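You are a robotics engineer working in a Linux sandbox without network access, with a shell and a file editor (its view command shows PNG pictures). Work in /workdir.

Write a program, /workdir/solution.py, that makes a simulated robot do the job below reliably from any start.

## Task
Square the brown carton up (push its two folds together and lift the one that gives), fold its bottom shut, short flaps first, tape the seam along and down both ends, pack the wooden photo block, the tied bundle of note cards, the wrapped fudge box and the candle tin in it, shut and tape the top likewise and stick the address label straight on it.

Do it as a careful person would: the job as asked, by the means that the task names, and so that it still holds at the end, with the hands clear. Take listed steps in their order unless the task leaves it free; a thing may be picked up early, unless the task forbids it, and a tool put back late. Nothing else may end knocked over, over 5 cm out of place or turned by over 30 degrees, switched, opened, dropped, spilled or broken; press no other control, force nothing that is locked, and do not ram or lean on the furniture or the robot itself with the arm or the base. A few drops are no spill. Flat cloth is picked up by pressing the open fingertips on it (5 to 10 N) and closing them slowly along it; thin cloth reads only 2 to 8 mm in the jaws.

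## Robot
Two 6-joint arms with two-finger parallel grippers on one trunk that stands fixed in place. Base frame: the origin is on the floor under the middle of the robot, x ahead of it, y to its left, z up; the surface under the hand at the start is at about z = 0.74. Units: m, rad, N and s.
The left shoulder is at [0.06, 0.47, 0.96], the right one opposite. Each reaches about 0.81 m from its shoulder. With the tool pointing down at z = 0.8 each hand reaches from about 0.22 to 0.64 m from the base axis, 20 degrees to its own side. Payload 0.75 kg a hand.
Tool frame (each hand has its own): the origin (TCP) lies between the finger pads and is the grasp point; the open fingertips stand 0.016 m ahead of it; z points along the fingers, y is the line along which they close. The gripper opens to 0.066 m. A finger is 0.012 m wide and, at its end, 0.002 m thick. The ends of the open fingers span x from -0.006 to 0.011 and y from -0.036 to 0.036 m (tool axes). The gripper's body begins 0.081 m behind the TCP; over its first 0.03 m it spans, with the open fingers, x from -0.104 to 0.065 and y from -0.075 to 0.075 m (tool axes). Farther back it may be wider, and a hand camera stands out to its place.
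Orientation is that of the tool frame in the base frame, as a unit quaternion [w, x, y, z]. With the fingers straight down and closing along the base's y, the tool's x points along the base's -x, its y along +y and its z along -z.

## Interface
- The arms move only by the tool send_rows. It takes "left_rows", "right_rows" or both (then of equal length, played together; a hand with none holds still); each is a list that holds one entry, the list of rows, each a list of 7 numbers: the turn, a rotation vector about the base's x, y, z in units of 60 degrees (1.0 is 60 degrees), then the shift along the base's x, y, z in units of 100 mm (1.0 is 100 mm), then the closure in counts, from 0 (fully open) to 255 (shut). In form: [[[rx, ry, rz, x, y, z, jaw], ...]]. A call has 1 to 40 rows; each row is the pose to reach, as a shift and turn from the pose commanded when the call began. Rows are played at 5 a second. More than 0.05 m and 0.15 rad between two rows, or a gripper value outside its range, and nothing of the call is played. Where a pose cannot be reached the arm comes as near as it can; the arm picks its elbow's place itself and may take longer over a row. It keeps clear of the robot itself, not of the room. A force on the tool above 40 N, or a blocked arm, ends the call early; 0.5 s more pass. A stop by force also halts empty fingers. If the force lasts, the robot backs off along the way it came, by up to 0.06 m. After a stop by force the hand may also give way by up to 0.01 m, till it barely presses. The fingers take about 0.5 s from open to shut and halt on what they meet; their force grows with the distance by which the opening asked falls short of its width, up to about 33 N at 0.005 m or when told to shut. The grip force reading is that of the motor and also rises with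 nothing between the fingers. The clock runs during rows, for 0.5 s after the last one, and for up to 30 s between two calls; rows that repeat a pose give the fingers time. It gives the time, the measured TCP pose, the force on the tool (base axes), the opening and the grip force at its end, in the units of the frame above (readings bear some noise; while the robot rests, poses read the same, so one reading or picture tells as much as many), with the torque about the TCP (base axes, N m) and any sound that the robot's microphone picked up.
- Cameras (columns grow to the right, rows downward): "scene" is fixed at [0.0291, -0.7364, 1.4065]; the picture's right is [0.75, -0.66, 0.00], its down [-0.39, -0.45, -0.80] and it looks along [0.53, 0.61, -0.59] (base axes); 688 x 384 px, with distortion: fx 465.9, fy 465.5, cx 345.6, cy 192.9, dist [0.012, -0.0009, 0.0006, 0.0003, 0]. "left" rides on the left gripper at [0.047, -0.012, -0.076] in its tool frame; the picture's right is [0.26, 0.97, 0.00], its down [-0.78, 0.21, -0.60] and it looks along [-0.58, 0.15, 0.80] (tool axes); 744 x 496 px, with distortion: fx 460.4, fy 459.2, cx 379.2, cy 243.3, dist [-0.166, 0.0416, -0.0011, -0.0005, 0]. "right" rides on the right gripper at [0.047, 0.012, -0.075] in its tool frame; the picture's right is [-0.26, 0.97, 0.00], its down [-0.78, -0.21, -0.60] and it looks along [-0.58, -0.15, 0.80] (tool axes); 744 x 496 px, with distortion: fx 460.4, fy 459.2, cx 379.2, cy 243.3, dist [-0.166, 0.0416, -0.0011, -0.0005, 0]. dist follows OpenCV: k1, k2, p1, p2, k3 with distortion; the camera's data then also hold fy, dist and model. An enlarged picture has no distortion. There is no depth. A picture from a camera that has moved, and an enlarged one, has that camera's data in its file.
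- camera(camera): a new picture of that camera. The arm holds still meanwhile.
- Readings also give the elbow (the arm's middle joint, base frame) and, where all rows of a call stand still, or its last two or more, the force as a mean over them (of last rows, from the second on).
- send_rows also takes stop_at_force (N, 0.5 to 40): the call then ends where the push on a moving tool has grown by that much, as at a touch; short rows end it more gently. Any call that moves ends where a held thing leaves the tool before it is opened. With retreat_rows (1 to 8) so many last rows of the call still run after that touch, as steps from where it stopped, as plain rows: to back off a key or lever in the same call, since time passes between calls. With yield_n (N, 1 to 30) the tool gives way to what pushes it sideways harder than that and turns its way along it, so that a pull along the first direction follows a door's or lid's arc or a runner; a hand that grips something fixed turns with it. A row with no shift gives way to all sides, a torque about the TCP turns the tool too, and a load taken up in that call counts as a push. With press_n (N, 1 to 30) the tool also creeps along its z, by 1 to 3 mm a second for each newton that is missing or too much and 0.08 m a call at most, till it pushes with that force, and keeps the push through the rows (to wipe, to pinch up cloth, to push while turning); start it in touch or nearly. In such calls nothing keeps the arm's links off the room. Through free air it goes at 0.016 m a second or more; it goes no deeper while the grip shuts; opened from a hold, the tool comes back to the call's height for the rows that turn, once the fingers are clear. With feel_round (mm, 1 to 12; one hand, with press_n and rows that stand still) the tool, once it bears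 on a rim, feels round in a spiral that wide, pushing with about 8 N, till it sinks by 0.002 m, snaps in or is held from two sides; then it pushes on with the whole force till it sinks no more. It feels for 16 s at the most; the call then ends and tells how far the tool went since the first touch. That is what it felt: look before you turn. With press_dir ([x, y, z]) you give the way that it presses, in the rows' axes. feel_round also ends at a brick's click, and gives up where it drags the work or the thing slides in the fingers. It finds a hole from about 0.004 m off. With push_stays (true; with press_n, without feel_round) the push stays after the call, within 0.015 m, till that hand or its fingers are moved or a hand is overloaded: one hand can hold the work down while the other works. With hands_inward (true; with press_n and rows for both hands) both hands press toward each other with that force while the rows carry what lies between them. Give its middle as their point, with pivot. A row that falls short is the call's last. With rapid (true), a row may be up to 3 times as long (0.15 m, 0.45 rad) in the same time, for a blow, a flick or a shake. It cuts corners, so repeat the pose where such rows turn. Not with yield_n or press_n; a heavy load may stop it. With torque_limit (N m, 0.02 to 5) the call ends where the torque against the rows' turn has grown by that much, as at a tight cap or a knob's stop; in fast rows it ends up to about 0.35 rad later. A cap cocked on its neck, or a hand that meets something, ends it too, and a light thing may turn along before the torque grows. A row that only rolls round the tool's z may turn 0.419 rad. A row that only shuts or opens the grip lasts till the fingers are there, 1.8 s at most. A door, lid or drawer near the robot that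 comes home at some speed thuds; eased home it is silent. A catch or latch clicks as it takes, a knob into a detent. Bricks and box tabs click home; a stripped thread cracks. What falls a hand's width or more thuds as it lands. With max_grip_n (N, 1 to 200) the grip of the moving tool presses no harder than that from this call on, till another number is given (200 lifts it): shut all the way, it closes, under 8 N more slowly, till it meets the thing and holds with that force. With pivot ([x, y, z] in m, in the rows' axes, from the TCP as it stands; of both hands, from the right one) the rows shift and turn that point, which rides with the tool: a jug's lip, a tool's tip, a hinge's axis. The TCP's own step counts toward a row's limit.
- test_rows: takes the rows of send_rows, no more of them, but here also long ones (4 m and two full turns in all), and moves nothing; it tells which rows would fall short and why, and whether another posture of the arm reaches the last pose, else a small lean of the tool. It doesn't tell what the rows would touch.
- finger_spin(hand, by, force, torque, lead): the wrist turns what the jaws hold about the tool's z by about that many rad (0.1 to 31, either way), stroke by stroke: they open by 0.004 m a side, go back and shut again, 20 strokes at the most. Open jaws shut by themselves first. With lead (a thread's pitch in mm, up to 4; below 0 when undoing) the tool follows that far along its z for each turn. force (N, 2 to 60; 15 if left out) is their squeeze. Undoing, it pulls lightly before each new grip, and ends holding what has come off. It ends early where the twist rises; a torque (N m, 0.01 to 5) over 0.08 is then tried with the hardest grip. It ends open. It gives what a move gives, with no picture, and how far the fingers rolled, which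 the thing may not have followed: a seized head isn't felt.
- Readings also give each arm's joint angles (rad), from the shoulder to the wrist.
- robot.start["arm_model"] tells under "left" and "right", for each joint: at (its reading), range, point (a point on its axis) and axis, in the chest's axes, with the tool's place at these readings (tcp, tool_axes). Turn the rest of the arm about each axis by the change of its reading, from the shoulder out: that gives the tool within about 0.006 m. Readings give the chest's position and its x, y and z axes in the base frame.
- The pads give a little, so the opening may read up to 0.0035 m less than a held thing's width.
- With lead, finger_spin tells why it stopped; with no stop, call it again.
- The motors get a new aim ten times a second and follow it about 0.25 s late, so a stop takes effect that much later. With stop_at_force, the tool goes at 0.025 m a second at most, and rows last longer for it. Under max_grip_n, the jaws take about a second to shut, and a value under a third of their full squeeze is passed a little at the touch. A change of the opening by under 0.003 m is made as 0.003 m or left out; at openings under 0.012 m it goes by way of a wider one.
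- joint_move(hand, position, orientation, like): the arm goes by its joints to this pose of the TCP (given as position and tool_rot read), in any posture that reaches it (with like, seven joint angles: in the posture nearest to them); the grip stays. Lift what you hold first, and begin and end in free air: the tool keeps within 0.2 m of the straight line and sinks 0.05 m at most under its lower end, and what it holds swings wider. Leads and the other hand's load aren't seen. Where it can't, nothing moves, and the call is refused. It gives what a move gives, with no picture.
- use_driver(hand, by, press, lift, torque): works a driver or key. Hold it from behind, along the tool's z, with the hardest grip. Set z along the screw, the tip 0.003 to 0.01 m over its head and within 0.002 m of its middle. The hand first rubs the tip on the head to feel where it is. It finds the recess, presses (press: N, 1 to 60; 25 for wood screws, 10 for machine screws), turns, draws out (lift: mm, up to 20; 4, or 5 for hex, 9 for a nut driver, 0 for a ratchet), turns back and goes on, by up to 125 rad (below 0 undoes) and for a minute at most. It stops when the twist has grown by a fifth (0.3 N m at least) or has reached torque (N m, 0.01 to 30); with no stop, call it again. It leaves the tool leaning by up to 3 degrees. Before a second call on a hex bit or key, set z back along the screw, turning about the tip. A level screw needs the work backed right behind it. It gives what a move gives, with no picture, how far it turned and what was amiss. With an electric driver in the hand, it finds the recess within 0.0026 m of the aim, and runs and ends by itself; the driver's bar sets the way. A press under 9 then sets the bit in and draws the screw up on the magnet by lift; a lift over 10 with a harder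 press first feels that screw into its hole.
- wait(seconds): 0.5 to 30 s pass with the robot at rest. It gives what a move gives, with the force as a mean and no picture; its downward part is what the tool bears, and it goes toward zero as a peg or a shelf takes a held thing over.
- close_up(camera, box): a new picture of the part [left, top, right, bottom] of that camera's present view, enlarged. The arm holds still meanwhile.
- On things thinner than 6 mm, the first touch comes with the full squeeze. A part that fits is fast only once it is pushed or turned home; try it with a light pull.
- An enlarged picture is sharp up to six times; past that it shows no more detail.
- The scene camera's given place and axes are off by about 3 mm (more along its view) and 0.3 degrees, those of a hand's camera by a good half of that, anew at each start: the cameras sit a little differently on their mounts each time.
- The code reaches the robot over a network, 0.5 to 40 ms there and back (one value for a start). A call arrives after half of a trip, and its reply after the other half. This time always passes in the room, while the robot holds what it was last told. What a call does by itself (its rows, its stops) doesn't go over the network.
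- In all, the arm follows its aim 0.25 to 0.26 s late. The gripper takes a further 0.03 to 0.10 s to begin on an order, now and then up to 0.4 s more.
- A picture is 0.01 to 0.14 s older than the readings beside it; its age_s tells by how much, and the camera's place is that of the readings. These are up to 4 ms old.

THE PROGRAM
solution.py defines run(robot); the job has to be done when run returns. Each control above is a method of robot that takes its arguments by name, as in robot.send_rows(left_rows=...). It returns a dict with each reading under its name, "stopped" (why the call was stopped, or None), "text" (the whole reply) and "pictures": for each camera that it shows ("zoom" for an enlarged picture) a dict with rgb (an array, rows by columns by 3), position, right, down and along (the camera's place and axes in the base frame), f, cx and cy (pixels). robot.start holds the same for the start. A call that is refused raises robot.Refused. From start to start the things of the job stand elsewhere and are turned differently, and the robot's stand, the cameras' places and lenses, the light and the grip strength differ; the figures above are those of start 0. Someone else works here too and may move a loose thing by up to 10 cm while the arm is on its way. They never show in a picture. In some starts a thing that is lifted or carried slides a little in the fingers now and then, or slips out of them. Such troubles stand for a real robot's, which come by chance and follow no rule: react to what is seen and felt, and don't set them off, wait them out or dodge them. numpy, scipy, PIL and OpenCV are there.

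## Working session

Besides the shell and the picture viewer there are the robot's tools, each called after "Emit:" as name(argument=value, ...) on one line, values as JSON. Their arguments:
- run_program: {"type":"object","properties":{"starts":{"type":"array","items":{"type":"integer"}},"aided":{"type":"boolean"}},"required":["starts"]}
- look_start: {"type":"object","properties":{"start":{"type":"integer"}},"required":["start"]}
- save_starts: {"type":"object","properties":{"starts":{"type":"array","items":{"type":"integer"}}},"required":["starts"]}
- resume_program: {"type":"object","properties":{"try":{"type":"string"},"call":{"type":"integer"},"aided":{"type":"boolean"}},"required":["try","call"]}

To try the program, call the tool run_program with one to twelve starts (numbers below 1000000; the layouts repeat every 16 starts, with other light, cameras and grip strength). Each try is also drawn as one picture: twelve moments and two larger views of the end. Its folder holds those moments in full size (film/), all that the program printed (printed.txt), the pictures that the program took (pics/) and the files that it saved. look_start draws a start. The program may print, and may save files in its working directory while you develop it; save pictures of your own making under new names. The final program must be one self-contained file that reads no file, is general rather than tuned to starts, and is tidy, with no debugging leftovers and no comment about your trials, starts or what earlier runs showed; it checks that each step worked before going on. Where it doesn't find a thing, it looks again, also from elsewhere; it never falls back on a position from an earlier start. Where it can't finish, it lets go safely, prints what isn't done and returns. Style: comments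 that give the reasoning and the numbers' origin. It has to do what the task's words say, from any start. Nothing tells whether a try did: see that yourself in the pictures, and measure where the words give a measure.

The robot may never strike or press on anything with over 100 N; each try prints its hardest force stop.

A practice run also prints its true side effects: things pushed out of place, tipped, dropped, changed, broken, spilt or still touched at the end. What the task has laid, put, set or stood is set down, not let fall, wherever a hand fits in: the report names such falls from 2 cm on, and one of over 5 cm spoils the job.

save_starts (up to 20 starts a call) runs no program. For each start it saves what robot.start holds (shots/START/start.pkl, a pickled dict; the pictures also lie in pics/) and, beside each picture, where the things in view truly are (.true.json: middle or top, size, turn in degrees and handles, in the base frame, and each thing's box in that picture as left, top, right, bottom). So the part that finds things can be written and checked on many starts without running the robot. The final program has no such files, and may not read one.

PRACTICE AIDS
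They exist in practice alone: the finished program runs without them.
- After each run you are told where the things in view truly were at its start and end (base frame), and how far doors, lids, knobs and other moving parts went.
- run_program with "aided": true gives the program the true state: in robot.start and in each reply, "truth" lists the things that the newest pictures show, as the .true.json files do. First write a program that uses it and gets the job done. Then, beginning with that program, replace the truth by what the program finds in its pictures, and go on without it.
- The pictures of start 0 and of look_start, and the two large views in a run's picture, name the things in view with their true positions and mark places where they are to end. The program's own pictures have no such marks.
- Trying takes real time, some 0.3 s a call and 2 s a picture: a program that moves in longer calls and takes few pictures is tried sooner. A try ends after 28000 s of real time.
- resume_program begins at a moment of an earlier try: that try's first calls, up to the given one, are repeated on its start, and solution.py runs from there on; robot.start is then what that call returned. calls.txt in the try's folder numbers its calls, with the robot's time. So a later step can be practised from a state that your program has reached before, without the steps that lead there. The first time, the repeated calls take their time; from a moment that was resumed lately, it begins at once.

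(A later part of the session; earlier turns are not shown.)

```bash
cd /workdir && cat src/i_carry.py src/l_pack.py src/m_label.py src/x_dev.py; cat t4.py
```

```text
PEEK = pose((0.045, 0, -0.1))  # from a grasp to where the camera sees the thing clear of the fingers


def grasps(ware):
    """Pairs (cost, tool pose in the ware's axes) for taking it across its narrow side, by its upper part."""
    return [(abs(lean) / 100 + abs(side) / 25, at_tip(Z * ware.grip_level, R))
            for turn in range(0, 360, 30 if ware.round else 180) for lean in range(-24, 25, 8) for side in (-7, 0, 7)
            for R in [rot_z(turn * DEG) @ aim(-Z, X) @ rot_y(lean * DEG) @ rot_x(side * DEG)]]


def grasp_merit(bench, arm, ware, T):
    """The fingers must keep off what is to stay in place, but may brush a loose neighbour."""
    sweep = Sweep(Hand(arm, P, ware.width + 0.012) for P in (T, shifted(T, 0.035 * Z), T @ PEEK))
    loose = bench.solids(t for t in bench.wares + [bench.flat] if t is not ware)
    merit = sweep.merit([solid.grown(0.003) for solid in bench.fixtures()] + bench.solids([bench.box]), 0.012)
    return merit if merit <= 0 else min(merit, (clearance(sweep.points, loose) + 0.003) / 0.01)


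def holds_on(bench, ware):
    """Each arm's best few ways to take a ware where it lies: pairs (cost, (arm, grasp))."""
    holds = []
    for arm in bench.arms:
        rated = [(cost, grasp_merit(bench, arm, ware, ware.T @ G), G) for cost, G in grasps(ware)]
        holds += sorted(((cost + 1 - merit, (arm, G)) for cost, merit, G in rated if merit > 0), key=lambda p: p[0])[:10]
    return holds


def pick_up(bench, arm, ware, G):
    bench.park(bench.other(arm))
    bench.travel(arm, ware.T @ G @ PEEK, jaw=OPEN)
    bench.confirm(ware, bench.picture(arm, ware))
    T = ware.T @ G
    bench.go(arm, shifted(T, 0.03 * Z), jaw=ware.width + 0.012)
    bench.settle(arm)
    bench.go(arm, T, step=0.01)
    if arm.lag[2] < 0.005:
        bench.grip(arm, SHUT, max_grip_n=12)  # 5 times the heaviest ware's need, and too little to dent a box
    if not -0.006 < arm.width - ware.width < 0.004:
        bench.grip(arm, ware.width + 0.012)
        bench.shift(arm, 0.05 * Z)
        raise Failed(f"the fingers miss the {ware.name}")
    bench.hold(arm, ware, G, 0.08)
    bench.shift(arm, 0.03 * Z, step=0.015)


def put_down(bench, arm, T, on_top=False):
    """Lower the held ware to the tool pose T, let go and rise. Tells whether it got down, not onto another thing.

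    It may have slid in the fingers by as much as they reach down its sides, and then lands that much earlier.
    """
    ware = arm.thing
    for height in (0.022, 0.011, 0):
        bench.go(arm, shifted(T, height * Z), step=0.012 if height else 0.005)
        if arm.lag[2] > 0.007:
            break
        if height:
            bench.settle(arm, tries=1)
    down = arm.pose[2, 3] - T[2, 3] < 0.016
    if not (down or on_top):
        bench.shift(arm, 0.03 * Z)
        raise Failed(f"the {ware.name} comes down on something")
    bench.release(arm, ware.width + 0.008)
    bench.shift(arm, 0.035 * Z, step=0.012)
    return down


def move_ware(bench, ware, places, use=lambda place: 1):
    """Take a ware to the best of the pairs (cost, place); use(place) tells how well a place serves."""
    options = [(a + b, (*hold, place)) for a, hold in holds_on(bench, ware) for b, place in places]

    def merit(option):
        arm, G, place = option
        value = 1.4 * grasp_merit(bench, arm, ware, on_table(*place) @ G) - 0.4  # here there is a choice, so no tight fit
        return value if value <= 0 else min(value, use(place))

    arm, G, place = choose(options, merit, f"moving the {ware.name}")
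    pick_up(bench, arm, ware, G)
    T = on_table(*place) @ G
    bench.travel(arm, shifted(T, 0.03 * Z))
    put_down(bench, arm, T)


def free_places(bench, ware, busy, cost):
    """The best places, by cost(places), for a ware: on the table, off the points `busy` and with room for fingers."""
    places = np.stack(np.meshgrid(np.arange(bench.front + 0.03, 0.62, 0.012), np.arange(-0.3, bench.edge - 0.03, 0.012),
                                  np.arange(0, 180, 45) * DEG), -1).reshape(-1, 3)
    body, bays = (spread_out(part.skin(0.02), places) for part in (ware.parts[0], ware.bay))

    def room(points, solids):
        flat = points.reshape(-1, 3)
        return np.min([solid.distance(flat) for solid in solids], axis=0).reshape(len(places), -1).min(1)

    def off(points):
        return cKDTree(np.r_[points[:, :2], [[9, 9]]]).query(body[..., :2])[0].min(1)

    others = [other for other in bench.wares if other is not ware and other.place is not None]
    loose = bench.solids(others + [bench.flat, bench.box])
    inside = np.minimum(body[..., 0].min(1) - bench.front, bench.edge - body[..., 1].max(1))
    free = (inside > 0.008) & (off(busy) > 0.016) & (room(body, loose) > 0.008) & (room(body, bench.fixtures()) > 0.02)
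    hemmed = room(body, [other.bay.moved(other.T) for other in others] + TRUNK) < 0
    costs = cost(places) + 0.3 * (off(bench.wanted) < 0.02) + 0.3 * (room(bays, loose) < 0) + 0.3 * hemmed
    best = np.flatnonzero(free)[np.argsort(costs[free])]
    # Neighbouring places are alike, so beyond the first few only every fifth is kept.
    return [(costs[i], places[i]) for i in np.r_[best[:20], best[20:300:5]]]


def move_aside(bench, ware, busy):
    """Off the points `busy`, and to the left where there is room."""
    if clearance(busy, ware.solids) < 0.01:
        move_ware(bench, ware, free_places(bench, ware, busy, lambda p: 0.5 * (bench.edge - p[:, 1])))


def clear_table(bench):
    """The wares are easiest to get at while the carton lies flat, so they go now where no step will meet them."""
    for ware in sorted(bench.wares, key=lambda ware: -ware.place[1]):
        with contextlib.suppress(NoRoom):
            bench.attempt(move_aside, ware, bench.wanted)


def make_room(bench, sweep):
    """Move the wares that are in the way of a step aside."""
    for _ in range(10):
        blocking = [ware for ware in bench.wares if ware.place is not None and clearance(sweep.low, ware.solids) < 0.01]
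        if not blocking:
            return
        costs = {ware: min([cost for cost, _ in holds_on(bench, ware)], default=9) for ware in blocking}
        bench.attempt(move_aside, min(blocking, key=lambda ware: costs[ware] - 3 * ware.place[1]), sweep.low)
    raise Failed("the wares stay in the way")


def plan_shove(bench, thing, place, holds):
    """Plan to slide a thing to a place with one of the holds: pairs (cost, hands in the thing's axes).

    Gives the hands and the stations on the way, and clears that way.
    """
    A, B = thing.T, on_table(*place)
    aside = [shifted(A, d) for d in (0.04 * Y, -0.04 * Y, -0.04 * X)]
    vias = [[], [pose(B[:3, 3], A[:3, :3])], [pose(A[:3, 3], B[:3, :3])]] + [[via] for via in aside]

    def sweep(option):
        hands, stations = option
        way = [A] + [F for a, b in zip([A] + stations, stations) for F in line(a, b, 0.03, 0.15)]
        return (Sweep(hand._replace(T=F @ shifted(hand.T, 0.045 * Z) @ pose(-0.03 * Z)) for F in (A, B) for hand in hands) +
                Sweep((hand._replace(T=F @ hand.T) for F in way for hand in hands),
                      (part.moved(F) for F in way[1:] for part in thing.parts)))

    fixtures = [solid.grown(-0.004) for solid in bench.fixtures()]  # the carton may lie right beside them at first
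    options = [(cost + 0.05 * len(via), (hands, via + [B])) for cost, hands in holds for via in vias]
    option = choose(options, lambda option: sweep(option).merit(fixtures, 0.015), f"moving the {thing.name}")
    make_room(bench, sweep(option))
    return option


def shove(bench, thing, hands, stations):
    """The hands have hold of the thing; take it through the stations. Their pushes turn with it."""
    way = [F for a, b in zip([thing.T] + stations, stations) for F in line(a, b, 0.012, 0.06)]
    bench.play({hand.arm: [F @ hand.T for F in way] for hand in hands},
               pushes={hand.arm: [(F @ inv(thing.T))[:3, :3] @ hand.arm.push for F in way] for hand in hands})
    bench.settle(*(hand.arm for hand in hands), within=0.004, tries=1)
    thing.place = place_of(way[-1])


def is_at(thing, place, slack=1.0):
    distance, angle = gap(thing.T, on_table(*place))
    return distance < 0.012 * slack and angle < 5 * DEG * slack


FLOOR = 0.0075  # the box's floor is two layers of card
# Where each ware is set down in the box, and the end that it is then pushed to. The hand's rail fits between the
# short flaps only near the middle. The two low wares go to the ends, where the short flaps dip in when they are folded.
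SLOTS = [((-0.018, 0), -1), ((0.012, 0), 1), ((0, 0.032), 0), ((0, -0.036), 0)]


def in_box(x, y, z, lean=0):
    """The hand reaching into the box, with its camera toward the robot."""
    return at_tip(vec(x, y, FLOOR + z), aim(-Z, -X) @ rot_y(lean * DEG))


def way_in(box, ware, slot, lean):
    """Down into the box nearer its middle, so that the ware can't catch on the rim, then over to the slot."""
    x, y = slot
    return [box.T @ in_box(x, y * share, ware.grip_level + z, lean) for share, z in ((0.6, 0.13), (0.6, 0.055), (1, 0.043), (1, 0))]


def packing_sweep(bench, box):
    hands = [Hand(bench.right, T, OPEN) for ware, (slot, _) in zip(bench.wares, SLOTS) for T in way_in(box, ware, slot, 0)]
    return Sweep(hands, box.solids + [FOOT.moved(box.T)])


def push_to_end(bench, ware, x, end):
    """The shut fingers go down behind the ware and open, which pushes it on beyond where the hand could go."""
    arm, B = bench.right, bench.box.T
    behind = x - end * (ware.width / 2 + 0.008)
    bench.go(arm, B @ in_box(behind, 0, 0.042), jaw=SHUT)
    bench.settle(arm)
    bench.go(arm, B @ in_box(behind, 0, 0.0095), step=0.01)
    bench.go(arm, B @ in_box(end * 0.008, 0, 0.0095), step=0.005)
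    for jaw in (0.022, 0.044, OPEN, 0.055):
        bench.grip(arm, jaw)
    bench.go(arm, B @ in_box(0, 0, 0.045))


def pack(bench, ware, slot, end):
    arm, box = bench.right, bench.box
    if ware.place is None:  # it has slipped out over the box and lies in it
        return
    bench.see_box()
    leans = [(abs(lean) / 100, lean) for lean in (0, -5, 5, -10, 10)]
    lean = choose(leans, lambda lean: Sweep(Hand(arm, T, OPEN) for T in way_in(box, ware, slot, lean)).merit(
        [solid.grown(-0.003) for solid in box.solids], 0.012), f"packing the {ware.name}")
    holds = [pose(-FLOOR * Z, rot_z(turn * DEG)) @ in_box(0, 0, ware.grip_level, lean) for turn in range(0, 360, 30 if ware.round else 180)]

    def best_hold(place):
        return max(((grasp_merit(bench, arm, ware, on_table(*place) @ G), G) for G in holds), key=lambda pair: pair[0])

    if best_hold(ware.place)[0] < 0.6:  # then it is first brought within the right hand's reach
        near = vec(bench.front + 0.07, box.place[1] + 0.22)
        places = free_places(bench, ware, np.zeros((0, 3)), lambda p: 2 * np.linalg.norm(p[:, :2] - near, axis=1))
        move_ware(bench, ware, places, lambda place: best_hold(place)[0])
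    pick_up(bench, arm, ware, best_hold(ware.place)[1])
    way = way_in(box, ware, slot, lean)
    bench.travel(arm, way[0])
    bench.settle(arm)
    bench.go(arm, *way[1:3], step=0.015)
    on_floor = put_down(bench, arm, way[3], on_top=True)
    ware.place = None
    if end and on_floor:
        push_to_end(bench, ware, slot[0], end)
    bench.go(arm, way[1], way[0])


def find_fallen(bench, ware):
    """A ware that slipped out over the open box is looked for in there first."""
    box = bench.box
    if box and box.rim == RIM_UPRIGHT and clearance(ware.T[None, :3, 3], [FOOT.moved(box.T)]) < 0.03:
        picture = bench.view([bench.right], ware, apply(box.T, FLOOR * Z), Z, 0.34)
        inside = ware.moved(pose(FLOOR * Z))
        if inside.find([picture], box.place[:2] - 0.08, box.place[:2] + 0.08):
            if clearance(inside.T[None, :3, 3], [FOOT.moved(box.T)]) <= 0:
                ware.place = None
    if ware.place is not None:
        bench.seek(ware)
    ware.fallen = False


def open_up(bench):
    bench.attempt(spread_long_flaps)
    bench.attempt(pull_box, bench.spots["pack"])
    bench.wanted = np.zeros((0, 3))


def pack_all(bench):
    for ware, slot in zip(bench.wares, SLOTS):
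        bench.attempt(pack, ware, *slot)


PINCH = -0.04  # the label stands out over its feeder from x = -0.057 to -0.034
# The fingertips' x and height in the label's axes, and their pitch. Drawn off backward and up, the label peels free.
PEELING = [(PINCH, -0.001, 15), (-0.05, 0.009, 15), (-0.09, 0.019, 15), (-0.14, 0.049, 15), (-0.14, 0.12, 15)]
# The free end hangs down and lands first, so the hand draws back as it sinks and the label lies down without a hump.
LAYING = [(-0.026, 0.062, 15), (-0.028, 0.042, 15), (-0.036, 0.024, 17), (PINCH, 0.011, 20)]


def pinching(F, skew, x, z, pitch, back=0.0):
    """The left hand, closing upright; `skew` turns it about the fingertips, and `back` draws it back along itself."""
    return F @ at_tip(vec(x, 0, z) - back * heading(skew), rot_z(skew) @ aim(rot_y(pitch * DEG) @ X, Z))


def dabbing(F, x, z):
    return F @ hand_at((x, 0, z), 11, 0, -Y)


def label_frames(bench, box):
    return shifted(bench.label.T, LABEL_LEVEL * Z), shifted(box.T, box.top * Z)


def label_sweeps(bench, box, skew):
    F, top = label_frames(bench, box)
    fetch = [pinching(F, skew, *stop) for stop in PEELING + [(*PEELING[0], 0.06)]]
    lay = [pinching(top, skew, *stop) for stop in LAYING + [(*LAYING[-1], 0.09)]]
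    dabs = [Hand(bench.right, dabbing(top, x, z), 0.043) for x in (0.04, -0.047) for z in (0, 0.06)]
    return [Sweep(Hand(bench.left, T, 0.022, True) for T in poses) for poses in (fetch, lay)] + [Sweep(dabs, box.solids)]


def plan_label(bench):
    """Where the box is to stand, and the skew of the pinch. The level hand needs the room before the feeder."""
    def merit(option):
        box = Box(option[0], RIM_UPRIGHT, [90] * 4)
        fetch, lay, dabs = label_sweeps(bench, box, option[1])
        value = min(fetch.merit(bench.fixtures(bench.label) + box.solids), (lay + dabs).merit(bench.fixtures()))
        return value if value <= 0 or option[0] is bench.box.place else min(value, caging_merit(bench, box))

    places = [(0, bench.box.place)] + [(0.15 - y / 5, vec(x, y, yaw * DEG)) for x in bench.front + vec(0.09, 0.13)
                                       for y in np.arange(-0.26, -0.05, 0.04) for yaw in (-90, -70, -50)]
    return choose([(cost + abs(skew) / 100, (place, skew * DEG)) for cost, place in places for skew in (0, 15, -15, -30, -40)],
                  merit, "the address label")


def take_label(bench, skew):
    label, arm = bench.label, bench.left
    middle = label.T[:3, 3] + LABEL_LEVEL * Z
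    bench.confirm(label, *(bench.view([arm], label, middle, way, 0.24) for way in (vec(-0.3, 0.1, 1), vec(-1, 0.5, 0.8))))
    F = shifted(label.T, LABEL_LEVEL * Z)
    bench.travel(arm, pinching(F, skew, PINCH, 0.004, 15, 0.055), flip=True, jaw=0.022)
    bench.settle(arm)
    bench.go(arm, pinching(F, skew, *PEELING[0]), step=0.01)
    bench.settle(arm)
    bench.grip(arm, SHUT, max_grip_n=200)
    bench.go(arm, *(pinching(F, skew, *stop) for stop in PEELING[1:-1]), step=0.007)
    bench.go(arm, pinching(F, skew, *PEELING[-1]))


def dab(bench, top, x):
    arm = bench.right
    bench.go(arm, dabbing(top, x, 0.015))
    arm.push = -6 * Z
    bench.go(arm, dabbing(top, x, 0.001), step=0.005)


def stick_label(bench):
    """The left hand lays the label along the seam; the right one presses it on, the far end first."""
    left, right = bench.arms
    place, skew = plan_label(bench)
    bench.attempt(slide_box, place)
    bench.park(right)
    bench.attempt(take_label, skew)
    top = label_frames(bench, bench.box)[1]
    bench.travel(left, pinching(top, skew, LAYING[0][0], 0.11, 15), flip=True)
    bench.go(left, pinching(top, skew, *LAYING[0]))
    bench.settle(left)
    bench.go(left, *(pinching(top, skew, *stop) for stop in LAYING[1:]), step=0.005)
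    bench.travel(right, dabbing(top, 0.04, 0.07), jaw=0.043)
    for x in (0.04, 0.005):
        dab(bench, top, x)
        if x > 0.01:
            right.push = np.zeros(3)
            bench.go(right, dabbing(top, x, 0.015), step=0.008)
    bench.grip(left, 0.008)
    for back, step in ((0.012, 0.004), (0.045, 0.008), (0.09, 0.02)):
        bench.go(left, pinching(top, skew, *LAYING[-1], back), step=step)
    bench.park(left)
    for x in (0.005, -0.022, -0.047, 0.047):
        dab(bench, top, x)
        right.push = np.zeros(3)
        bench.go(right, dabbing(top, x, 0.015), step=0.008)
    bench.go(right, dabbing(top, 0.047, 0.07))


import pickle, builtins, os, time, traceback, sys
np.set_printoptions(suppress=True,precision=4,linewidth=200)
_LOG=open('out.txt','w')
def print(*a): builtins.print(*a,file=_LOG,flush=True)
RESUME=None; STOP=99; main=None; SPY=True
_D=None
class _P(pickle.Pickler):
    def persistent_id(s,o): return o.__name__ if isinstance(o,type) and globals().get(o.__name__) is o and o.__module__=='<run_path>' else None
class _U(pickle.Unpickler):
    def persistent_load(s,n): return globals()[n]
def where(n=2):
    f=sys._getframe(1); names=[]
    while f:
        c=f.f_code.co_name
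        if c not in('call','play','go','both','shift','grip','swing','look','placed','attempt','where','check','accept','_accept','_baccept','recover','travel','run','picture') and not c.startswith(('<','_')) and f.f_code.co_filename==where.__code__.co_filename: names.append(c)
        f=f.f_back
    return '<'.join(names[:n])
TRUE={'photo block':'wooden photo block','note cards':'tied bundle of note cards','fudge box':'wrapped fudge box','candle tin':'candle tin','tape gun':'red tape gun','address label':'address label'}
def true_place(d,name):
    t=d.truth.get(TRUE.get(name))
    if name=='box':
        t=d.truth.get('brown carton inside')
        return t and vec(*t['top'][:2],t['yaw']*DEG)
    if not t: return None
    T=pose(t['centre'],rot_z(t['yaw']*DEG))
    if name=='tape gun': T=T@pose((0.1455,-0.0475,0))
    if name=='address label': T=T@pose(R=rot_z(math.pi/2))
    return place_of(T)
def _err(name,p):
    t=true_place(_D,name)
    return '' if t is None else f' err {np.round((p[:2]-t[:2])*1e3,1)} {wrap(p[2]-t[2],math.pi)/DEG:.1f}'
def flapstate(d):
    return ' '.join(''.join(w[0] for w in k[13:].replace(' flap','').split())+f"={t['now']:.0f}" for k,t in sorted(d.truth.items()) if 'now' in t and 'carton' in k and abs(t['now'])>1.5 and k[13:] not in('back wall','right wall'))
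_ta,_ba=Thing.accept,Box.accept
def _accept(s,fit,colour):
    ok=_ta(s,fit,colour); print(f'[{_D.n}]   {"saw" if ok else "NOT"} {s.name} {np.round(fit.p*(1,1,1/DEG),3)} sup {fit.support:.2f} col {colour:.2f}{_err(s.name,fit.p)} @{where(3)}'); return ok
def _baccept(s,fit):
    ok=_ba(s,fit); print(f'[{_D.n}]   {"saw" if ok else "NOT"} box {np.round(fit.p[:2],3)} {np.round(fit.p[2:]/DEG)} sup {fit.support:.2f}{_err("box",fit.p)} | {flapstate(_D)} @{where(3)}'); return ok
Thing.accept,Box.accept=_accept,_baccept
class Dev(Bench):
    def __init__(s,robot):
        s.n=0; s.truth={}; s.now={}; s.log=[]; s.last=robot.start; s.mem={}; s.k=0; s.t=0; s.said=None
        Bench.__init__(s,robot); s.note(robot.start)
    def note(s,r):
        if r.get('truth'): s.now={t['name']:t for t in r['truth']}; s.truth.update(s.now)
    def call(s,name,**kw):
        s.n+=1
        try: r=Bench.call(s,name,**kw)
        except s.robot.Refused as e: print(f'[{s.n}] REFUSED {name} {e} @{where()}'); raise
        s.last=r; s.note(r)
        ex=[l for l in r['text'].split('\n') if not l.startswith(('left_','right_','chest','time','left joints','right joints','stops so far'))]
        if ex and name not in('camera','close_up'):
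            key=(ex[0][:10],where())
            if key!=s.said or 'snap' in ex[0]: print(f'[{s.n}] !',[e[:260] for e in ex],'@',where())
            s.said=key
        if 'time' in r: s.t=r['time']
        s.log.append((s.n,name,where(3),{k:v for k,v in kw.items() if 'rows' not in k},[(a.pose,a.goal,a.force,a.width) for a in s.arms],r.get('truth')))
        return r
    def recover(s,why): print(f'[{s.n}] RETRY: {why}'); Bench.recover(s,why)
    def hold(s,arm,thing,*a): print(f'[{s.n}]   {arm.side} holds {thing.name} w={arm.width}'); Bench.hold(s,arm,thing,*a)
    def placed(s,view,source):
        v=Bench.placed(s,view,source); d=dict(v.__dict__); d['arm']=source and source.side; d['truth']=s.now; d['mount']=source and source.mount
        d['hands']=[(a.q.copy(),a.width) for a in s.arms]; d['where']=where(3); d['poses']=[a.pose for a in s.arms]
        d['box']=s.box and (s.box.state,s.box.rim); d['grey']=source and s.grey.get(source.side); d['table']=TABLE
        d['rgb']=cv2.imencode('.png',v.rgb)[1]; os.makedirs('views',exist_ok=True); pickle.dump(d,open(f'views/{s.n:04d}.pkl','wb')); return v
    def show(s,a,tag='',F=np.eye(4)):
        e=rotvec(a.pose[:3,:3]@a.goal[:3,:3].T)/DEG
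        print(f"[{s.n}] {tag} {a.side[0]} tip={np.round(apply(inv(F),a.tip),4)} lag={np.round(a.lag@F[:3,:3]*1000,1)} rot={np.round(e,1)} F={np.round(a.force@F[:3,:3],1)} w={a.width}")
    def mark(s,name):
        st={k:v for k,v in s.__dict__.items() if k not in('robot','log','last')}
        os.makedirs('marks',exist_ok=True); f=open(f'marks/{name}.pkl','wb'); _P(f).dump(st); f.close(); print('== mark',name,'call',s.n,'t',round(s.t))
    def spy(s,tag=''):
        v=s.look(None); t=true_place(s,'box'); print(f'[{s.n}] spy',tag,t is not None and np.round(t*(1,1,1/DEG),3),flapstate(s)); return v
def upgrade(d):
    for old,new in zip(d.wares+[d.flat,d.gun,d.label],wares()+[flat_carton(),tape_gun(),address_label()]):
        place=old.place; old.__dict__.update(new.__dict__); old.place=place
def steps(d,stop=99):
    acts=[a for _,acts in STEPS for a in acts]
    while d.k<min(stop,len(acts)):
        t0=time.process_time(); a=acts[d.k]; a(d); d.k+=1
        if a is plan_spots: print('   ',{k:np.round(np.multiply(v,(1,1,1/DEG,1/DEG)[:len(v)]),3).tolist() for k,v in d.spots.items()},d.front,d.edge)
        if SPY and d.k>3: d.spy()
        print(f'   {a.__name__} done, cpu {time.process_time()-t0:.0f}'); d.mark(d.k)
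def run(robot):
    global _D
    if RESUME:
        c=[_U(open(f'/workdir/runs/{r}/marks/{m}.pkl','rb')).load() for r,m in (RESUME if isinstance(RESUME,list) else [RESUME])]
        d=Dev.__new__(Dev); d.__dict__.update(min(c,key=lambda st:abs(st['t']-robot.start.get('time',0))+1e3*np.linalg.norm(st['left'].read[:3,3]-robot.start.get('left_position',0)))); d.robot=robot; d.log=[]; d.last=robot.start; d.said=None
        if d.box and not hasattr(d.box,'taped'): d.box.taped=False
        upgrade(d)
    else: d=Dev(robot)
    _D=d
    try:
        if main: main(d,d.left,d.right)
        else: steps(d,STOP)
        print('END')
    except Exception as e: print(f'[{d.n}] FAILED',repr(e),[f'{f.name}:{f.lineno}' for f in traceback.extract_tb(e.__traceback__)][2:])
    finally: pickle.dump(d.log,open('log.pkl','wb'))
def turned(T, axis, angle, about):
    R = rot(axis, angle)
    return pose(about + R @ (T[:3, 3] - about), R @ T[:3, :3])
from lib import *
vs=[v for v in views('089_start44') if v.side=='left'][2:]
g=tape_gun(); grip=GUN_GRIP[:3,3]
def hang(G,p): return G@pose(grip+p[:3],rot(p[3:6]))@pose(-grip)
def parts(s):
    r,x1,y1,x0,y0=s
    a,b=vec(x0,y0,GUN_AXIS),vec(x1,y1,GUN_AXIS)
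    web=Solid(pose((a+b)/2,rot_z(math.atan2(*(b-a)[1::-1]))),(np.linalg.norm(b-a)/2,0.0002,0.024))
    return g.parts[:2]+[drum(0,0,r,0.005,0.053),web]
out=[]
for grp in (vs[:3],vs[3:]):
    ps=[Picture(v,v.grey) for v in grp]; G=grp[0].poses[1]@inv(GUN_GRIP)
    t0=time.time()
    fits=[Fit(ps,lambda p:put(parts(p[6:]),hang(G,p)),[dx,0,0,0,ry*DEG,0,0.014,-0.06,0.03,-0.008,-0.011],[0.015,0.003,0.005,0.04,0.1,0.04,0.002,0.002,0.01,0.002,0.004]) for dx in (0.006,) for ry in (0,4)]
    f=max(fits,key=lambda f:f.support); print(np.round(f.p*1e3,1),[round(f.support,2) for f in fits],time.time()-t0)
    t=grp[0].truth.get('red tape gun'); H=hang(G,f.p)
    print('centre',apply(H,(-0.1455,0.0475,GUN_AXIS))-t['centre'],'handle',apply(H,(-0.2388,0.031,GUN_AXIS))-t['handles'][0])
    out+=[overlay(v,put(parts(f.p[6:]),H))[:400,150:650] for v in grp]
tile(out,3)
```

```bash
cd /workdir && cat src/j_carton.py
```

```text
PUSH_LINE = -0.02  # the folds are pushed here, a little toward the bottom flaps, so that the hands end high enough
HOOK = vec(0, -OPEN / 2, TIP)  # the open right hand works with this fingertip


def at_left_fold(x, z):
    return hand_at((x, PUSH_LINE, z), -30, 0, -X)


def at_right_fold(x, z):
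    """The lean lifts the other finger 19 mm, clear of the carton."""
    return hand_at((x, PUSH_LINE, z), 17, 0, -X) @ pose((0, OPEN / 2, 0))


def diagonal(corner):
    """The distance between the two folds when the walls meet at this angle (degrees)."""
    return math.sqrt(0.2 ** 2 + 0.14 ** 2 + 2 * 0.2 * 0.14 * math.cos(corner * DEG))


def by_the_folds(stance, extra=0.005, hook=OPEN / 2):
    """Both tool poses that hold the open carton between the fingertips, by its two folds.

    A stance is: the corner's angle; the middle's x, y, z; the diagonal's yaw and slope; the roll about it; how far
    each hand leans off it within the carton's section; how far both lean along the folds. Angles are in degrees.
    """
    corner, x, y, z, *angles = stance
    yaw, slope, roll, lean_left, lean_right, rise = np.multiply(angles, DEG)
    M = pose((x, y, z), rot_z(yaw) @ rot_y(-slope) @ rot_x(-roll))
    half = (diagonal(corner) + extra) / 2
    left, right = (M @ at_tip(side * half * X, rot_y(-side * lean) @ rot_z(-side * rise) @ aim(-side * X, side * Z))
                   for side, lean in ((-1, lean_left), (1, lean_right)))
    return left, right @ pose((0, hook, 0))


OVERBENT = 133  # held at this angle, the corners spring back to a little over square


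def standing(corner, x, y, yaw, height=0.0):
    """The stance with the carton standing on its top flaps, or that much higher."""
    return vec(corner, x, y, TABLE + 0.118 - PUSH_LINE + height, yaw, 0, 90, 0, 0, 8)


def standing_up(spot):
    """The stances from just off the table to upright above it.

    Only its own spring keeps the carton between the fingertips. That fades while the creases rest, so they are bent
    on all the way.
    """
    x, y, yaw = spot[0], spot[1] + 0.02, spot[3] / DEG
    return [vec(62, x, y, TABLE + 0.1, -90, 0, 0, 50, 45, 0), vec(70, x, y, TABLE + 0.195, -90, 0, 20, 15, 15, 0),
            standing(84, x, y, -90, 0.057), standing(92, x, y, yaw, 0.04)]


def box_in_stance(stance):
    box = Box((0, 0, 0), RIM_BOTTOM_UP)
    box.corner = stance[0] * DEG
    box.place = vec(stance[1], stance[2], stance[4] * DEG - box.to_fold)
    return box


def squaring_sweep(bench, spot):
    F, stances = on_table(*spot[:3]), standing_up(spot)
    stances += [standing(corner, *stances[-1][[1, 2, 4]]) for corner in (OVERBENT, 65)]
    pairs = [(F @ at_left_fold(-0.184, 0), F @ at_right_fold(0.184, 0)),
             (F @ at_left_fold(-0.17, 0), F @ at_right_fold(0.11, 0.115))]
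    pairs += [by_the_folds(a + (b - a) * s) for a, b in zip(stances, stances[1:]) for s in (0, 0.5, 1)]
    hands = [hand for left, right in pairs for hand in (Hand(bench.left, left), Hand(bench.right, right, OPEN))]
    return Sweep(hands, put(bench.flat.parts, F) + bench.solids(map(box_in_stance, stances[-2:])))


def choose_flat_spot(bench):
    """x, y and yaw of the flat carton, and the yaw of its diagonal once it stands."""
    options = [(2 * abs(x - bench.front - 0.13) + (y + 0.3) + abs(turn) / 200 + abs(yaw + 75) / 300, (x, y, (turn - 90) * DEG, yaw * DEG))
               for x in bench.front + vec(0.11, 0.13, 0.15, 0.17) for y in np.arange(-0.3, -0.04, 0.02)
               for turn in (-10, 0, 10) for yaw in (-85, -75, -65)]
    return choose(options, lambda spot: squaring_sweep(bench, spot).merit(bench.fixtures()), "squaring the carton")


def see_flat(bench):
    middle = bench.flat.T[:3, 3]
    bench.confirm(bench.flat, bench.view([bench.right], bench.flat, middle, vec(-0.25, -0.1, 1), 0.38))


def drag_flat(bench):
    """Press the open fingertips on the flat carton and draw it to where both hands get at its folds."""
    flat, arm, place = bench.flat, bench.right, bench.spots["flat"][:3]
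    if not is_at(flat, place):
        holds = [(lean / 100, [Hand(arm, hand_at((0, 0, 0.006), 0, -lean, closing), OPEN)])
                 for lean in (0, 10, 20) for closing in (X, -X)]
        (hand,), stations = plan_shove(bench, flat, place, holds)
        bench.park(bench.left)
        see_flat(bench)
        bench.travel(arm, shifted(flat.T @ hand.T, 0.04 * Z), jaw=OPEN)
        arm.push = -10 * Z
        bench.go(arm, flat.T @ hand.T, step=0.01)
        shove(bench, flat, [hand], stations)
        arm.push = np.zeros(3)
        bench.shift(arm, 0.05 * Z)
    see_flat(bench)
    if not is_at(flat, place, 1.5):
        raise Failed("the flat carton doesn't follow the fingers")


def lift_fold(bench):
    """Push the folds together. The right one gives: it is led up along its arc till the walls stand at 55 degrees."""
    left, right, F = bench.left, bench.right, bench.flat.T
    bench.travel(left, F @ at_left_fold(-0.182, 0.06), jaw=SHUT)
    bench.travel(right, F @ at_right_fold(0.182, 0.06), jaw=OPEN)
    bench.both(F @ at_left_fold(-0.182, 0.001), F @ at_right_fold(0.182, 0.005), step=0.01)
    # Only a push on the upper of the two layers lifts the fold, so the height is felt right here.
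    bench.feel(right, -Z)
    level = apply(right.pose, HOOK)[2] - TABLE + 0.0078
    bench.go(right, F @ at_right_fold(0.182, level + 0.008), step=0.008)
    bench.go(right, F @ at_right_fold(0.182, level), step=0.008)
    bench.settle(right, within=0.0005)
    bench.both(F @ at_left_fold(-0.172, 0.001), F @ at_right_fold(0.168, level), step=0.004)
    right.push_at = HOOK
    left.push, right.push = F[:3, :3] @ vec(22, 0, -2), F[:3, :3] @ vec(-22, 0, 0)
    bench.both(left.goal, right.goal)
    crease = apply(inv(F), left.tip)[0] + 0.2015  # between the long wall, which stays down, and the one that rises
    for start, end, force in ((2, 10, 22), (10, 20, 14), (20, 35, 8), (35, 55, 3)):
        middle = (start + end) / 2 * DEG
        right.push = -force * F[:3, :3] @ vec(math.cos(middle), 0, math.sin(middle))
        left.push = F[:3, :3] @ vec(force * math.cos(middle), 0, -2)
        arc = [F @ at_right_fold(crease + 0.138 * math.cos(a), CARD + 0.138 * math.sin(a))
               for a in np.linspace(start, end, (end - start) // 3 + 1)[1:] * DEG]
        bench.play({left: [left.goal], right: arc})
    left.push = right.push = np.zeros(3)


def change_stance(bench, a, b, hands, steps=14):
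    """hands(stance) gives both tool poses."""
    pairs = [hands(a + (b - a) * s) for s in np.linspace(0, 1, steps + 1)[1:]]
    bench.play(dict(zip(bench.arms, zip(*pairs))))


def overbend(bench, stance, hands, clear):
    """Squeeze the standing carton along its diagonal, let the creases yield, and go back to the angle `clear`."""
    bent = np.r_[OVERBENT, stance[1:]]
    change_stance(bench, stance, bent, hands)
    bench.call("wait", seconds=6)
    change_stance(bench, bent, np.r_[clear, stance[1:]], hands)
    bench.both(*(shifted(arm.goal, 0.15 * Z) for arm in bench.arms))


def open_carton(bench):
    """Open the carton, stand it bottom up and bend its corners."""
    left, right, spot = bench.left, bench.right, bench.spots["flat"]
    make_room(bench, squaring_sweep(bench, spot))
    bench.attempt(drag_flat)
    lift_fold(bench)
    a, b = left.tip, apply(right.pose, HOOK)
    way = unit(b - a)
    hands = functools.partial(by_the_folds, extra=np.linalg.norm(b - a) - diagonal(55))
    slope = math.asin(way[2]) / DEG
    stances = [vec(55, *(a + b) / 2, math.atan2(way[1], way[0]) / DEG, slope, 0, 60 + slope, 73 - slope, 0)]
    stances += standing_up(spot)
    for a, b in zip(stances, stances[1:]):
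        change_stance(bench, a, b, hands)
    # The carton may have slid down between the fingertips, so the hands sink only until it stands.
    stance, free = stances[-1], left.lag[2] + right.lag[2]
    for _ in range(5):
        stance = stance + np.r_[2, 0, 0, -0.008, np.zeros(6)]
        bench.both(*hands(stance))
        if left.lag[2] + right.lag[2] - free > 0.011:
            break
    overbend(bench, stance, hands, 65)
    right.push_at = vec(0, 0, TIP)
    lying, bench.flat.place, bench.box = bench.flat.place, None, box_in_stance(np.r_[92, stance[1:]])
    try:
        bench.see_box(0.04)
    except Failed:
        bench.flat.place, bench.box = lying, None
        raise


def astride(stance):
    """Both hands end-on to the folds, with a fingertip 0.01 m to either side. A sharper edge goes deeper between them."""
    return by_the_folds(stance, -2 * np.interp(stance[0], (45, 90, OVERBENT), (0.016, 0.005, -0.0015)), 0)


def true_up(bench):
    """Bend the corners again unless they stand a little over square; they creep back by some 3 degrees more."""
    box = bench.box
    if box.corner < 91 * DEG:
        stance = standing(box.corner / DEG, *box.place[:2], (box.place[2] + box.to_fold) / DEG)
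        outside = [T @ pose(-0.025 * Z) for T in astride(stance)]
        for arm, T in zip(bench.arms, outside):
            bench.travel(arm, shifted(T, 0.05 * Z), jaw=0.02)
        bench.both(*outside)
        bench.settle(*bench.arms)
        bench.both(*astride(stance), step=0.008)
        overbend(bench, stance, astride, 55)
        bench.box = box_in_stance(np.r_[92, stance[1:]])
        bench.see_box()
        if bench.box.corner < 89.5 * DEG:
            raise Failed("the carton springs back out of square")


def square_up(bench):
    bench.attempt(open_carton, tries=2)
    bench.attempt(true_up)


def pull_box(bench, place):
    """Pinch the right short flap, which stands up, and slide the box to a place."""
    box, arm = bench.box, bench.right
    if not is_at(box, place):
        holds = [(abs(lean - 10) / 100, [Hand(arm, hand_at((LONG, 0, box.rim + 0.036), 0, -lean, closing), 0.04)])
                 for lean in (0, 10, 20) for closing in (X, -X)]
        (hand,), stations = plan_shove(bench, box, place, holds)
        bench.park(bench.left)
        bench.travel(arm, shifted(box.T @ hand.T, 0.06 * Z), jaw=0.04)
        bench.go(arm, box.T @ hand.T, step=0.015)
        bench.grip(arm, SHUT, max_grip_n=200)
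        if 0.0007 < arm.width < 0.007:
            shove(bench, box, [hand], stations)
        bench.grip(arm, 0.03)
        bench.shift(arm, 0.06 * Z)
        bench.see_box()
    if not is_at(box, place):
        raise Failed("the box doesn't follow the fingers")


# The flaps' angles, and the pushes that their creases take there at 0.05 m out.
SHORT_FOLD = [(0, 6), (16, 8), (33, 8), (50, 9), (67, 9), (84, 8), (98, 7), (110, 6), (122, 6), (134, 6), (145, 6), (155, 6)]
LONG_FOLD = [(-55, 5), (-45, 5), (-33, 6), (-20, 6), (-5, 6), (10, 6), (25, 8), (40, 9), (55, 10), (68, 9), (80, 8), (90, 6)]
SPREADING = [(0, -5), (-13, -7), (-26, -7), (-39, -7), (-52, -7), (-65, -7), (-78, -7), (-90, -6), (-98, -6), (-105, -5)]


def beside_flap(crease, rim, angle, out, off):
    """How far from the box's middle and how high a point lies that is `out` along a flap and `off` outside it."""
    a = angle * DEG
    return crease - out * math.sin(a) + off * math.cos(a), rim + out * math.cos(a) + off * math.sin(a)


def on_short_flap(rim, side, angle):
    """The hands stand upright in the end, with just room for both; the camera is kept off the long flap."""
    x, z = beside_flap(0.098, rim - 0.004, angle, np.interp(angle, (45, 90, 140), (0.056, 0.042, 0.04)), 0.006)
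    return hand_at((side * x, 0.015, z), side * np.interp(angle, (0, 90, 130, 150), (40, 30, 16, 8)), -6, -X)


def on_long_flap(rim, side, angle):
    """The left hand has the far flap. A flap that is spread wide is taken by its edge, with the finger's flank."""
    y, z = beside_flap(0.069, rim, angle, np.interp(angle, (-70, -25), (0.062, 0.055)), np.interp(angle, (-70, -25), (0.018, 0.006)))
    return hand_at((side * np.interp(angle, (50, 90), (0, 0.008)), -side * y, z), side * 35, -side * 33, side * Y)


def in_long_flap(rim, side, angle):
    y, z = beside_flap(0.069, rim, angle, 0.052, -0.006)
    return hand_at((0, -side * y, z), side * np.interp(angle, (-90, 0), (10, 24)), side * np.interp(angle, (-90, 0), (-10, 0)), -side * Y)


OFF_FLAP = pose(-0.07 * Z)  # the hands come and go along their own axes, which lean away from the flaps


def flap_sweep(bench, box, on_flap, angles):
    """The hands come at the first of the angles."""
    hands = [Hand(arm, box.T @ on_flap(box.rim, side, a)) for a in angles for arm, side in zip(bench.arms, (-1, 1))]
    return Sweep(hands + [hand._replace(T=hand.T @ OFF_FLAP) for hand in hands[:2]], box.solids + [FOOT.moved(box.T)])


def turn_flaps(bench, on_flap, outward, start, stages, back):
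    """Both hands turn two facing flaps at once, so that the box stays put, and hold them till the creases yield.

    `outward` points to the right hand's flap; the stages are (angle, push) pairs, a row each. They are played in one
    quick go: an open box that is squeezed end to end for some seconds creeps out of square and slips away.
    """
    B, rim, sides = bench.box.T, bench.box.rim, dict(zip(bench.arms, (-1, 1)))

    def arc(stages):
        paths = {arm: [arm.goal] for arm in sides}
        for (arm, side), (a, _) in itertools.product(sides.items(), stages):
            T = B @ on_flap(rim, side, a)
            paths[arm].append(T if arm.ease(T) > 0 else paths[arm][-1])  # at the end of its reach a hand stays
        paths = {arm: path[1:] for arm, path in paths.items()}
        pushes = {arm: [-push * B[:3, :3] @ (side * outward * math.cos(a * DEG) + Z * math.sin(a * DEG))
                        for a, push in stages] for arm, side in sides.items()}
        bench.play(paths, pushes=pushes)

    for arm, side in sides.items():
        bench.travel(arm, B @ on_flap(rim, side, start) @ OFF_FLAP, jaw=SHUT)
    bench.both(*(B @ on_flap(rim, side, start) for side in sides.values()), step=0.015)
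    # Up to where the flaps stand there is nothing to push yet.
    arc([(a, push * np.clip(abs(a - start) / 30 - 0.4, 0, 1)) for a, push in stages if (a - start) * push > 0])
    bench.call("wait", seconds=6)
    arc([(a, 0) for a in np.linspace(stages[-1][0], back, 11)[1:]])
    bench.both(*(arm.goal @ OFF_FLAP for arm in sides))


def fold_short_flaps(bench):
    """A crease keeps about 0.6 of the angle at which it was held, so the flaps are pushed well into the box."""
    box = bench.box
    turn_flaps(bench, on_short_flap, X, box.flaps[:2].min() / DEG - 16, SHORT_FOLD, 60)
    box.flaps[:2] = 89 * DEG
    bench.see_box(loose=(0, 1))
    if box.flaps[:2].min() < 84 * DEG:
        raise Failed("the short flaps spring back")


def fold_long_flaps(bench):
    """These can't go past flat, so they come back to about 50 degrees: far enough to be pressed shut from above."""
    box = bench.box
    turn_flaps(bench, on_long_flap, -Y, box.flaps[2:].min() / DEG - 15, LONG_FOLD, 30)
    box.flaps[2:] = 50 * DEG
    bench.see_box(loose=(2, 3))
    if box.flaps[2:].min() < 38 * DEG:
        raise Failed("the long flaps spring back")


def spread_long_flaps(bench):
    """The hand's camera and bracket need the room when it reaches to the box's floor."""
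    box = bench.box
    pull_box(bench, bench.spots["work"])
    turn_flaps(bench, in_long_flap, -Y, box.flaps[2:].max() / DEG + 12, SPREADING, -30)
    box.flaps[2:] = -60 * DEG
    bench.see_box(loose=(2, 3))
    if box.flaps[2:].max() > -46 * DEG:
        raise Failed("the long flaps don't stay open")


def clamp(bench, hands, out, push):
    """Close in on the box from opposite sides, the right hand from the direction `out`. All is in the box's axes."""
    B = bench.box.T
    for hand, side in zip(hands, (-1, 1)):
        bench.travel(hand.arm, B @ shifted(hand.T, 0.018 * side * out + 0.05 * Z), jaw=OPEN)
    for off, step in ((0.018, 0.02), (0.004, 0.007)):
        bench.both(*(B @ shifted(hand.T, off * side * out) for hand, side in zip(hands, (-1, 1))), step=step)
    bench.left.push, bench.right.push = push * B[:3, :3] @ out, -push * B[:3, :3] @ out
    bench.both(*(B @ hand.T for hand in hands), step=0.002)


def unclamp(bench):
    out = unit(bench.left.push)
    bench.left.push = bench.right.push = np.zeros(3)
    for d, step in ((0.002 * out, 0.002), (0.016 * out, 0.008)):
        bench.both(shifted(bench.left.goal, -d), shifted(bench.right.goal, d), step=step)
    bench.both(*(shifted(arm.goal, 0.06 * Z) for arm in bench.arms))


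def at_corner(box, out, tilt, camera):
    """An open hand that straddles an upright edge of the shut box from the direction `out`, a fingertip on either wall."""
    between = np.sign(out) * (vec(LONG, WIDE, 0) + CARD / 2 - OPEN / 2 * np.abs(out[[1, 0, 2]]))
    way = -out * math.cos(tilt * DEG) - Z * math.sin(tilt * DEG)
    return at_tip(between + 0.005 * out + (box.top - 0.024) * Z, aim(way, camera * cross(Z, out)))


def corner_holds(bench, box):
    """Pairs (cost, hands) that cage the box by opposite corners, for a finger's back finds no grip on card."""
    return [(abs(60 - tilt) / 100 + (45 - abs(angle)) / 100,
             [Hand(arm, at_corner(box, side * heading(angle * DEG), tilt, camera), OPEN)
              for arm, side, camera in zip(bench.arms, (-1, 1), cameras)])
            for angle in (-45, -30, 30, 45) for tilt in (50, 60, 72) for cameras in itertools.product((-1, 1), repeat=2)]


def slide_box(bench, place):
    """Slide the shut box between both hands; in stages, if no one hold is within reach all the way."""
    box = bench.box
    for _ in range(4):
        if is_at(box, place):
            return
        try:
            hands, stations = plan_shove(bench, box, place, corner_holds(bench, box))
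        except NoRoom:
            hands, stations = plan_shove(bench, box, (box.place + place) / 2, corner_holds(bench, box))
        clamp(bench, hands, -unit(hands[1].T[:3, 2] * (X + Y)), 3)
        shove(bench, box, hands, stations)
        unclamp(bench)
        bench.see_box()
    if not is_at(box, place):
        raise Failed("the box doesn't follow the hands")


def caging_merit(bench, box):
    return max(Sweep(hand._replace(T=box.T @ hand.T) for hand in hands).merit(bench.fixtures())
               for _, hands in corner_holds(bench, box))


# Turning over: the hands' height, the roll about the line between them, and their tilt, which keeps the brackets
# and then the cameras off the table. The box's corners swing 0.127 m from that line.
TURNING = [(0.105, 0, 8), (0.145, 0, 5), (0.145, 90, 0), (0.145, 180, -5), (0.08, 180, -8), (0.064, 180, -8)]


def turning_hands(place, height, roll, tilt):
    """Both hands, open, with the fingertips end-on against the end walls."""
    M = on_table(*place, height) @ pose(R=rot_x(roll * DEG))
    return [M @ at_tip(side * (LONG + CARD / 2) * X, aim(-vec(side * math.cos(tilt * DEG), 0, math.sin(tilt * DEG)), side * Y))
            for side in (-1, 1)]


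def turning_sweep(bench, place):
    B, hands = on_table(*place), []
    for stage in TURNING + [(0.145, 45, 3), (0.145, 135, -3)]:
        for arm, side, T in zip(bench.arms, (-1, 1), turning_hands(place, *stage)):
            hands += [Hand(arm, shifted(T, off * side * B[:3, 0]), OPEN) for off in (0, 0.02)]
    return Sweep(hands, [block(-LONG, LONG, -WIDE - 0.015, WIDE + 0.015, 0, 0.06).moved(B),
                         block(-LONG, LONG, -0.127, 0.127, 0.06, 0.23).moved(B)])


def turn_over(bench):
    """Take the box between both hands by its end walls, roll it half a turn and set it on its taped bottom."""
    bench.attempt(slide_box, bench.spots["turn"])
    box = bench.box
    make_room(bench, turning_sweep(bench, box.place))
    clamp(bench, [Hand(arm, inv(box.T) @ T) for arm, T in zip(bench.arms, turning_hands(box.place, *TURNING[0]))], X, 8)
    for a, b in zip(TURNING, TURNING[1:]):
        stages = np.linspace(a, b, 15 if a[1] != b[1] else 7)[1:]
        bench.play(dict(zip(bench.arms, zip(*(turning_hands(box.place, *stage) for stage in stages)))))
    bench.box = Box(box.place, RIM_UPRIGHT)
    unclamp(bench)
    bench.see_box(loose=range(4))
```

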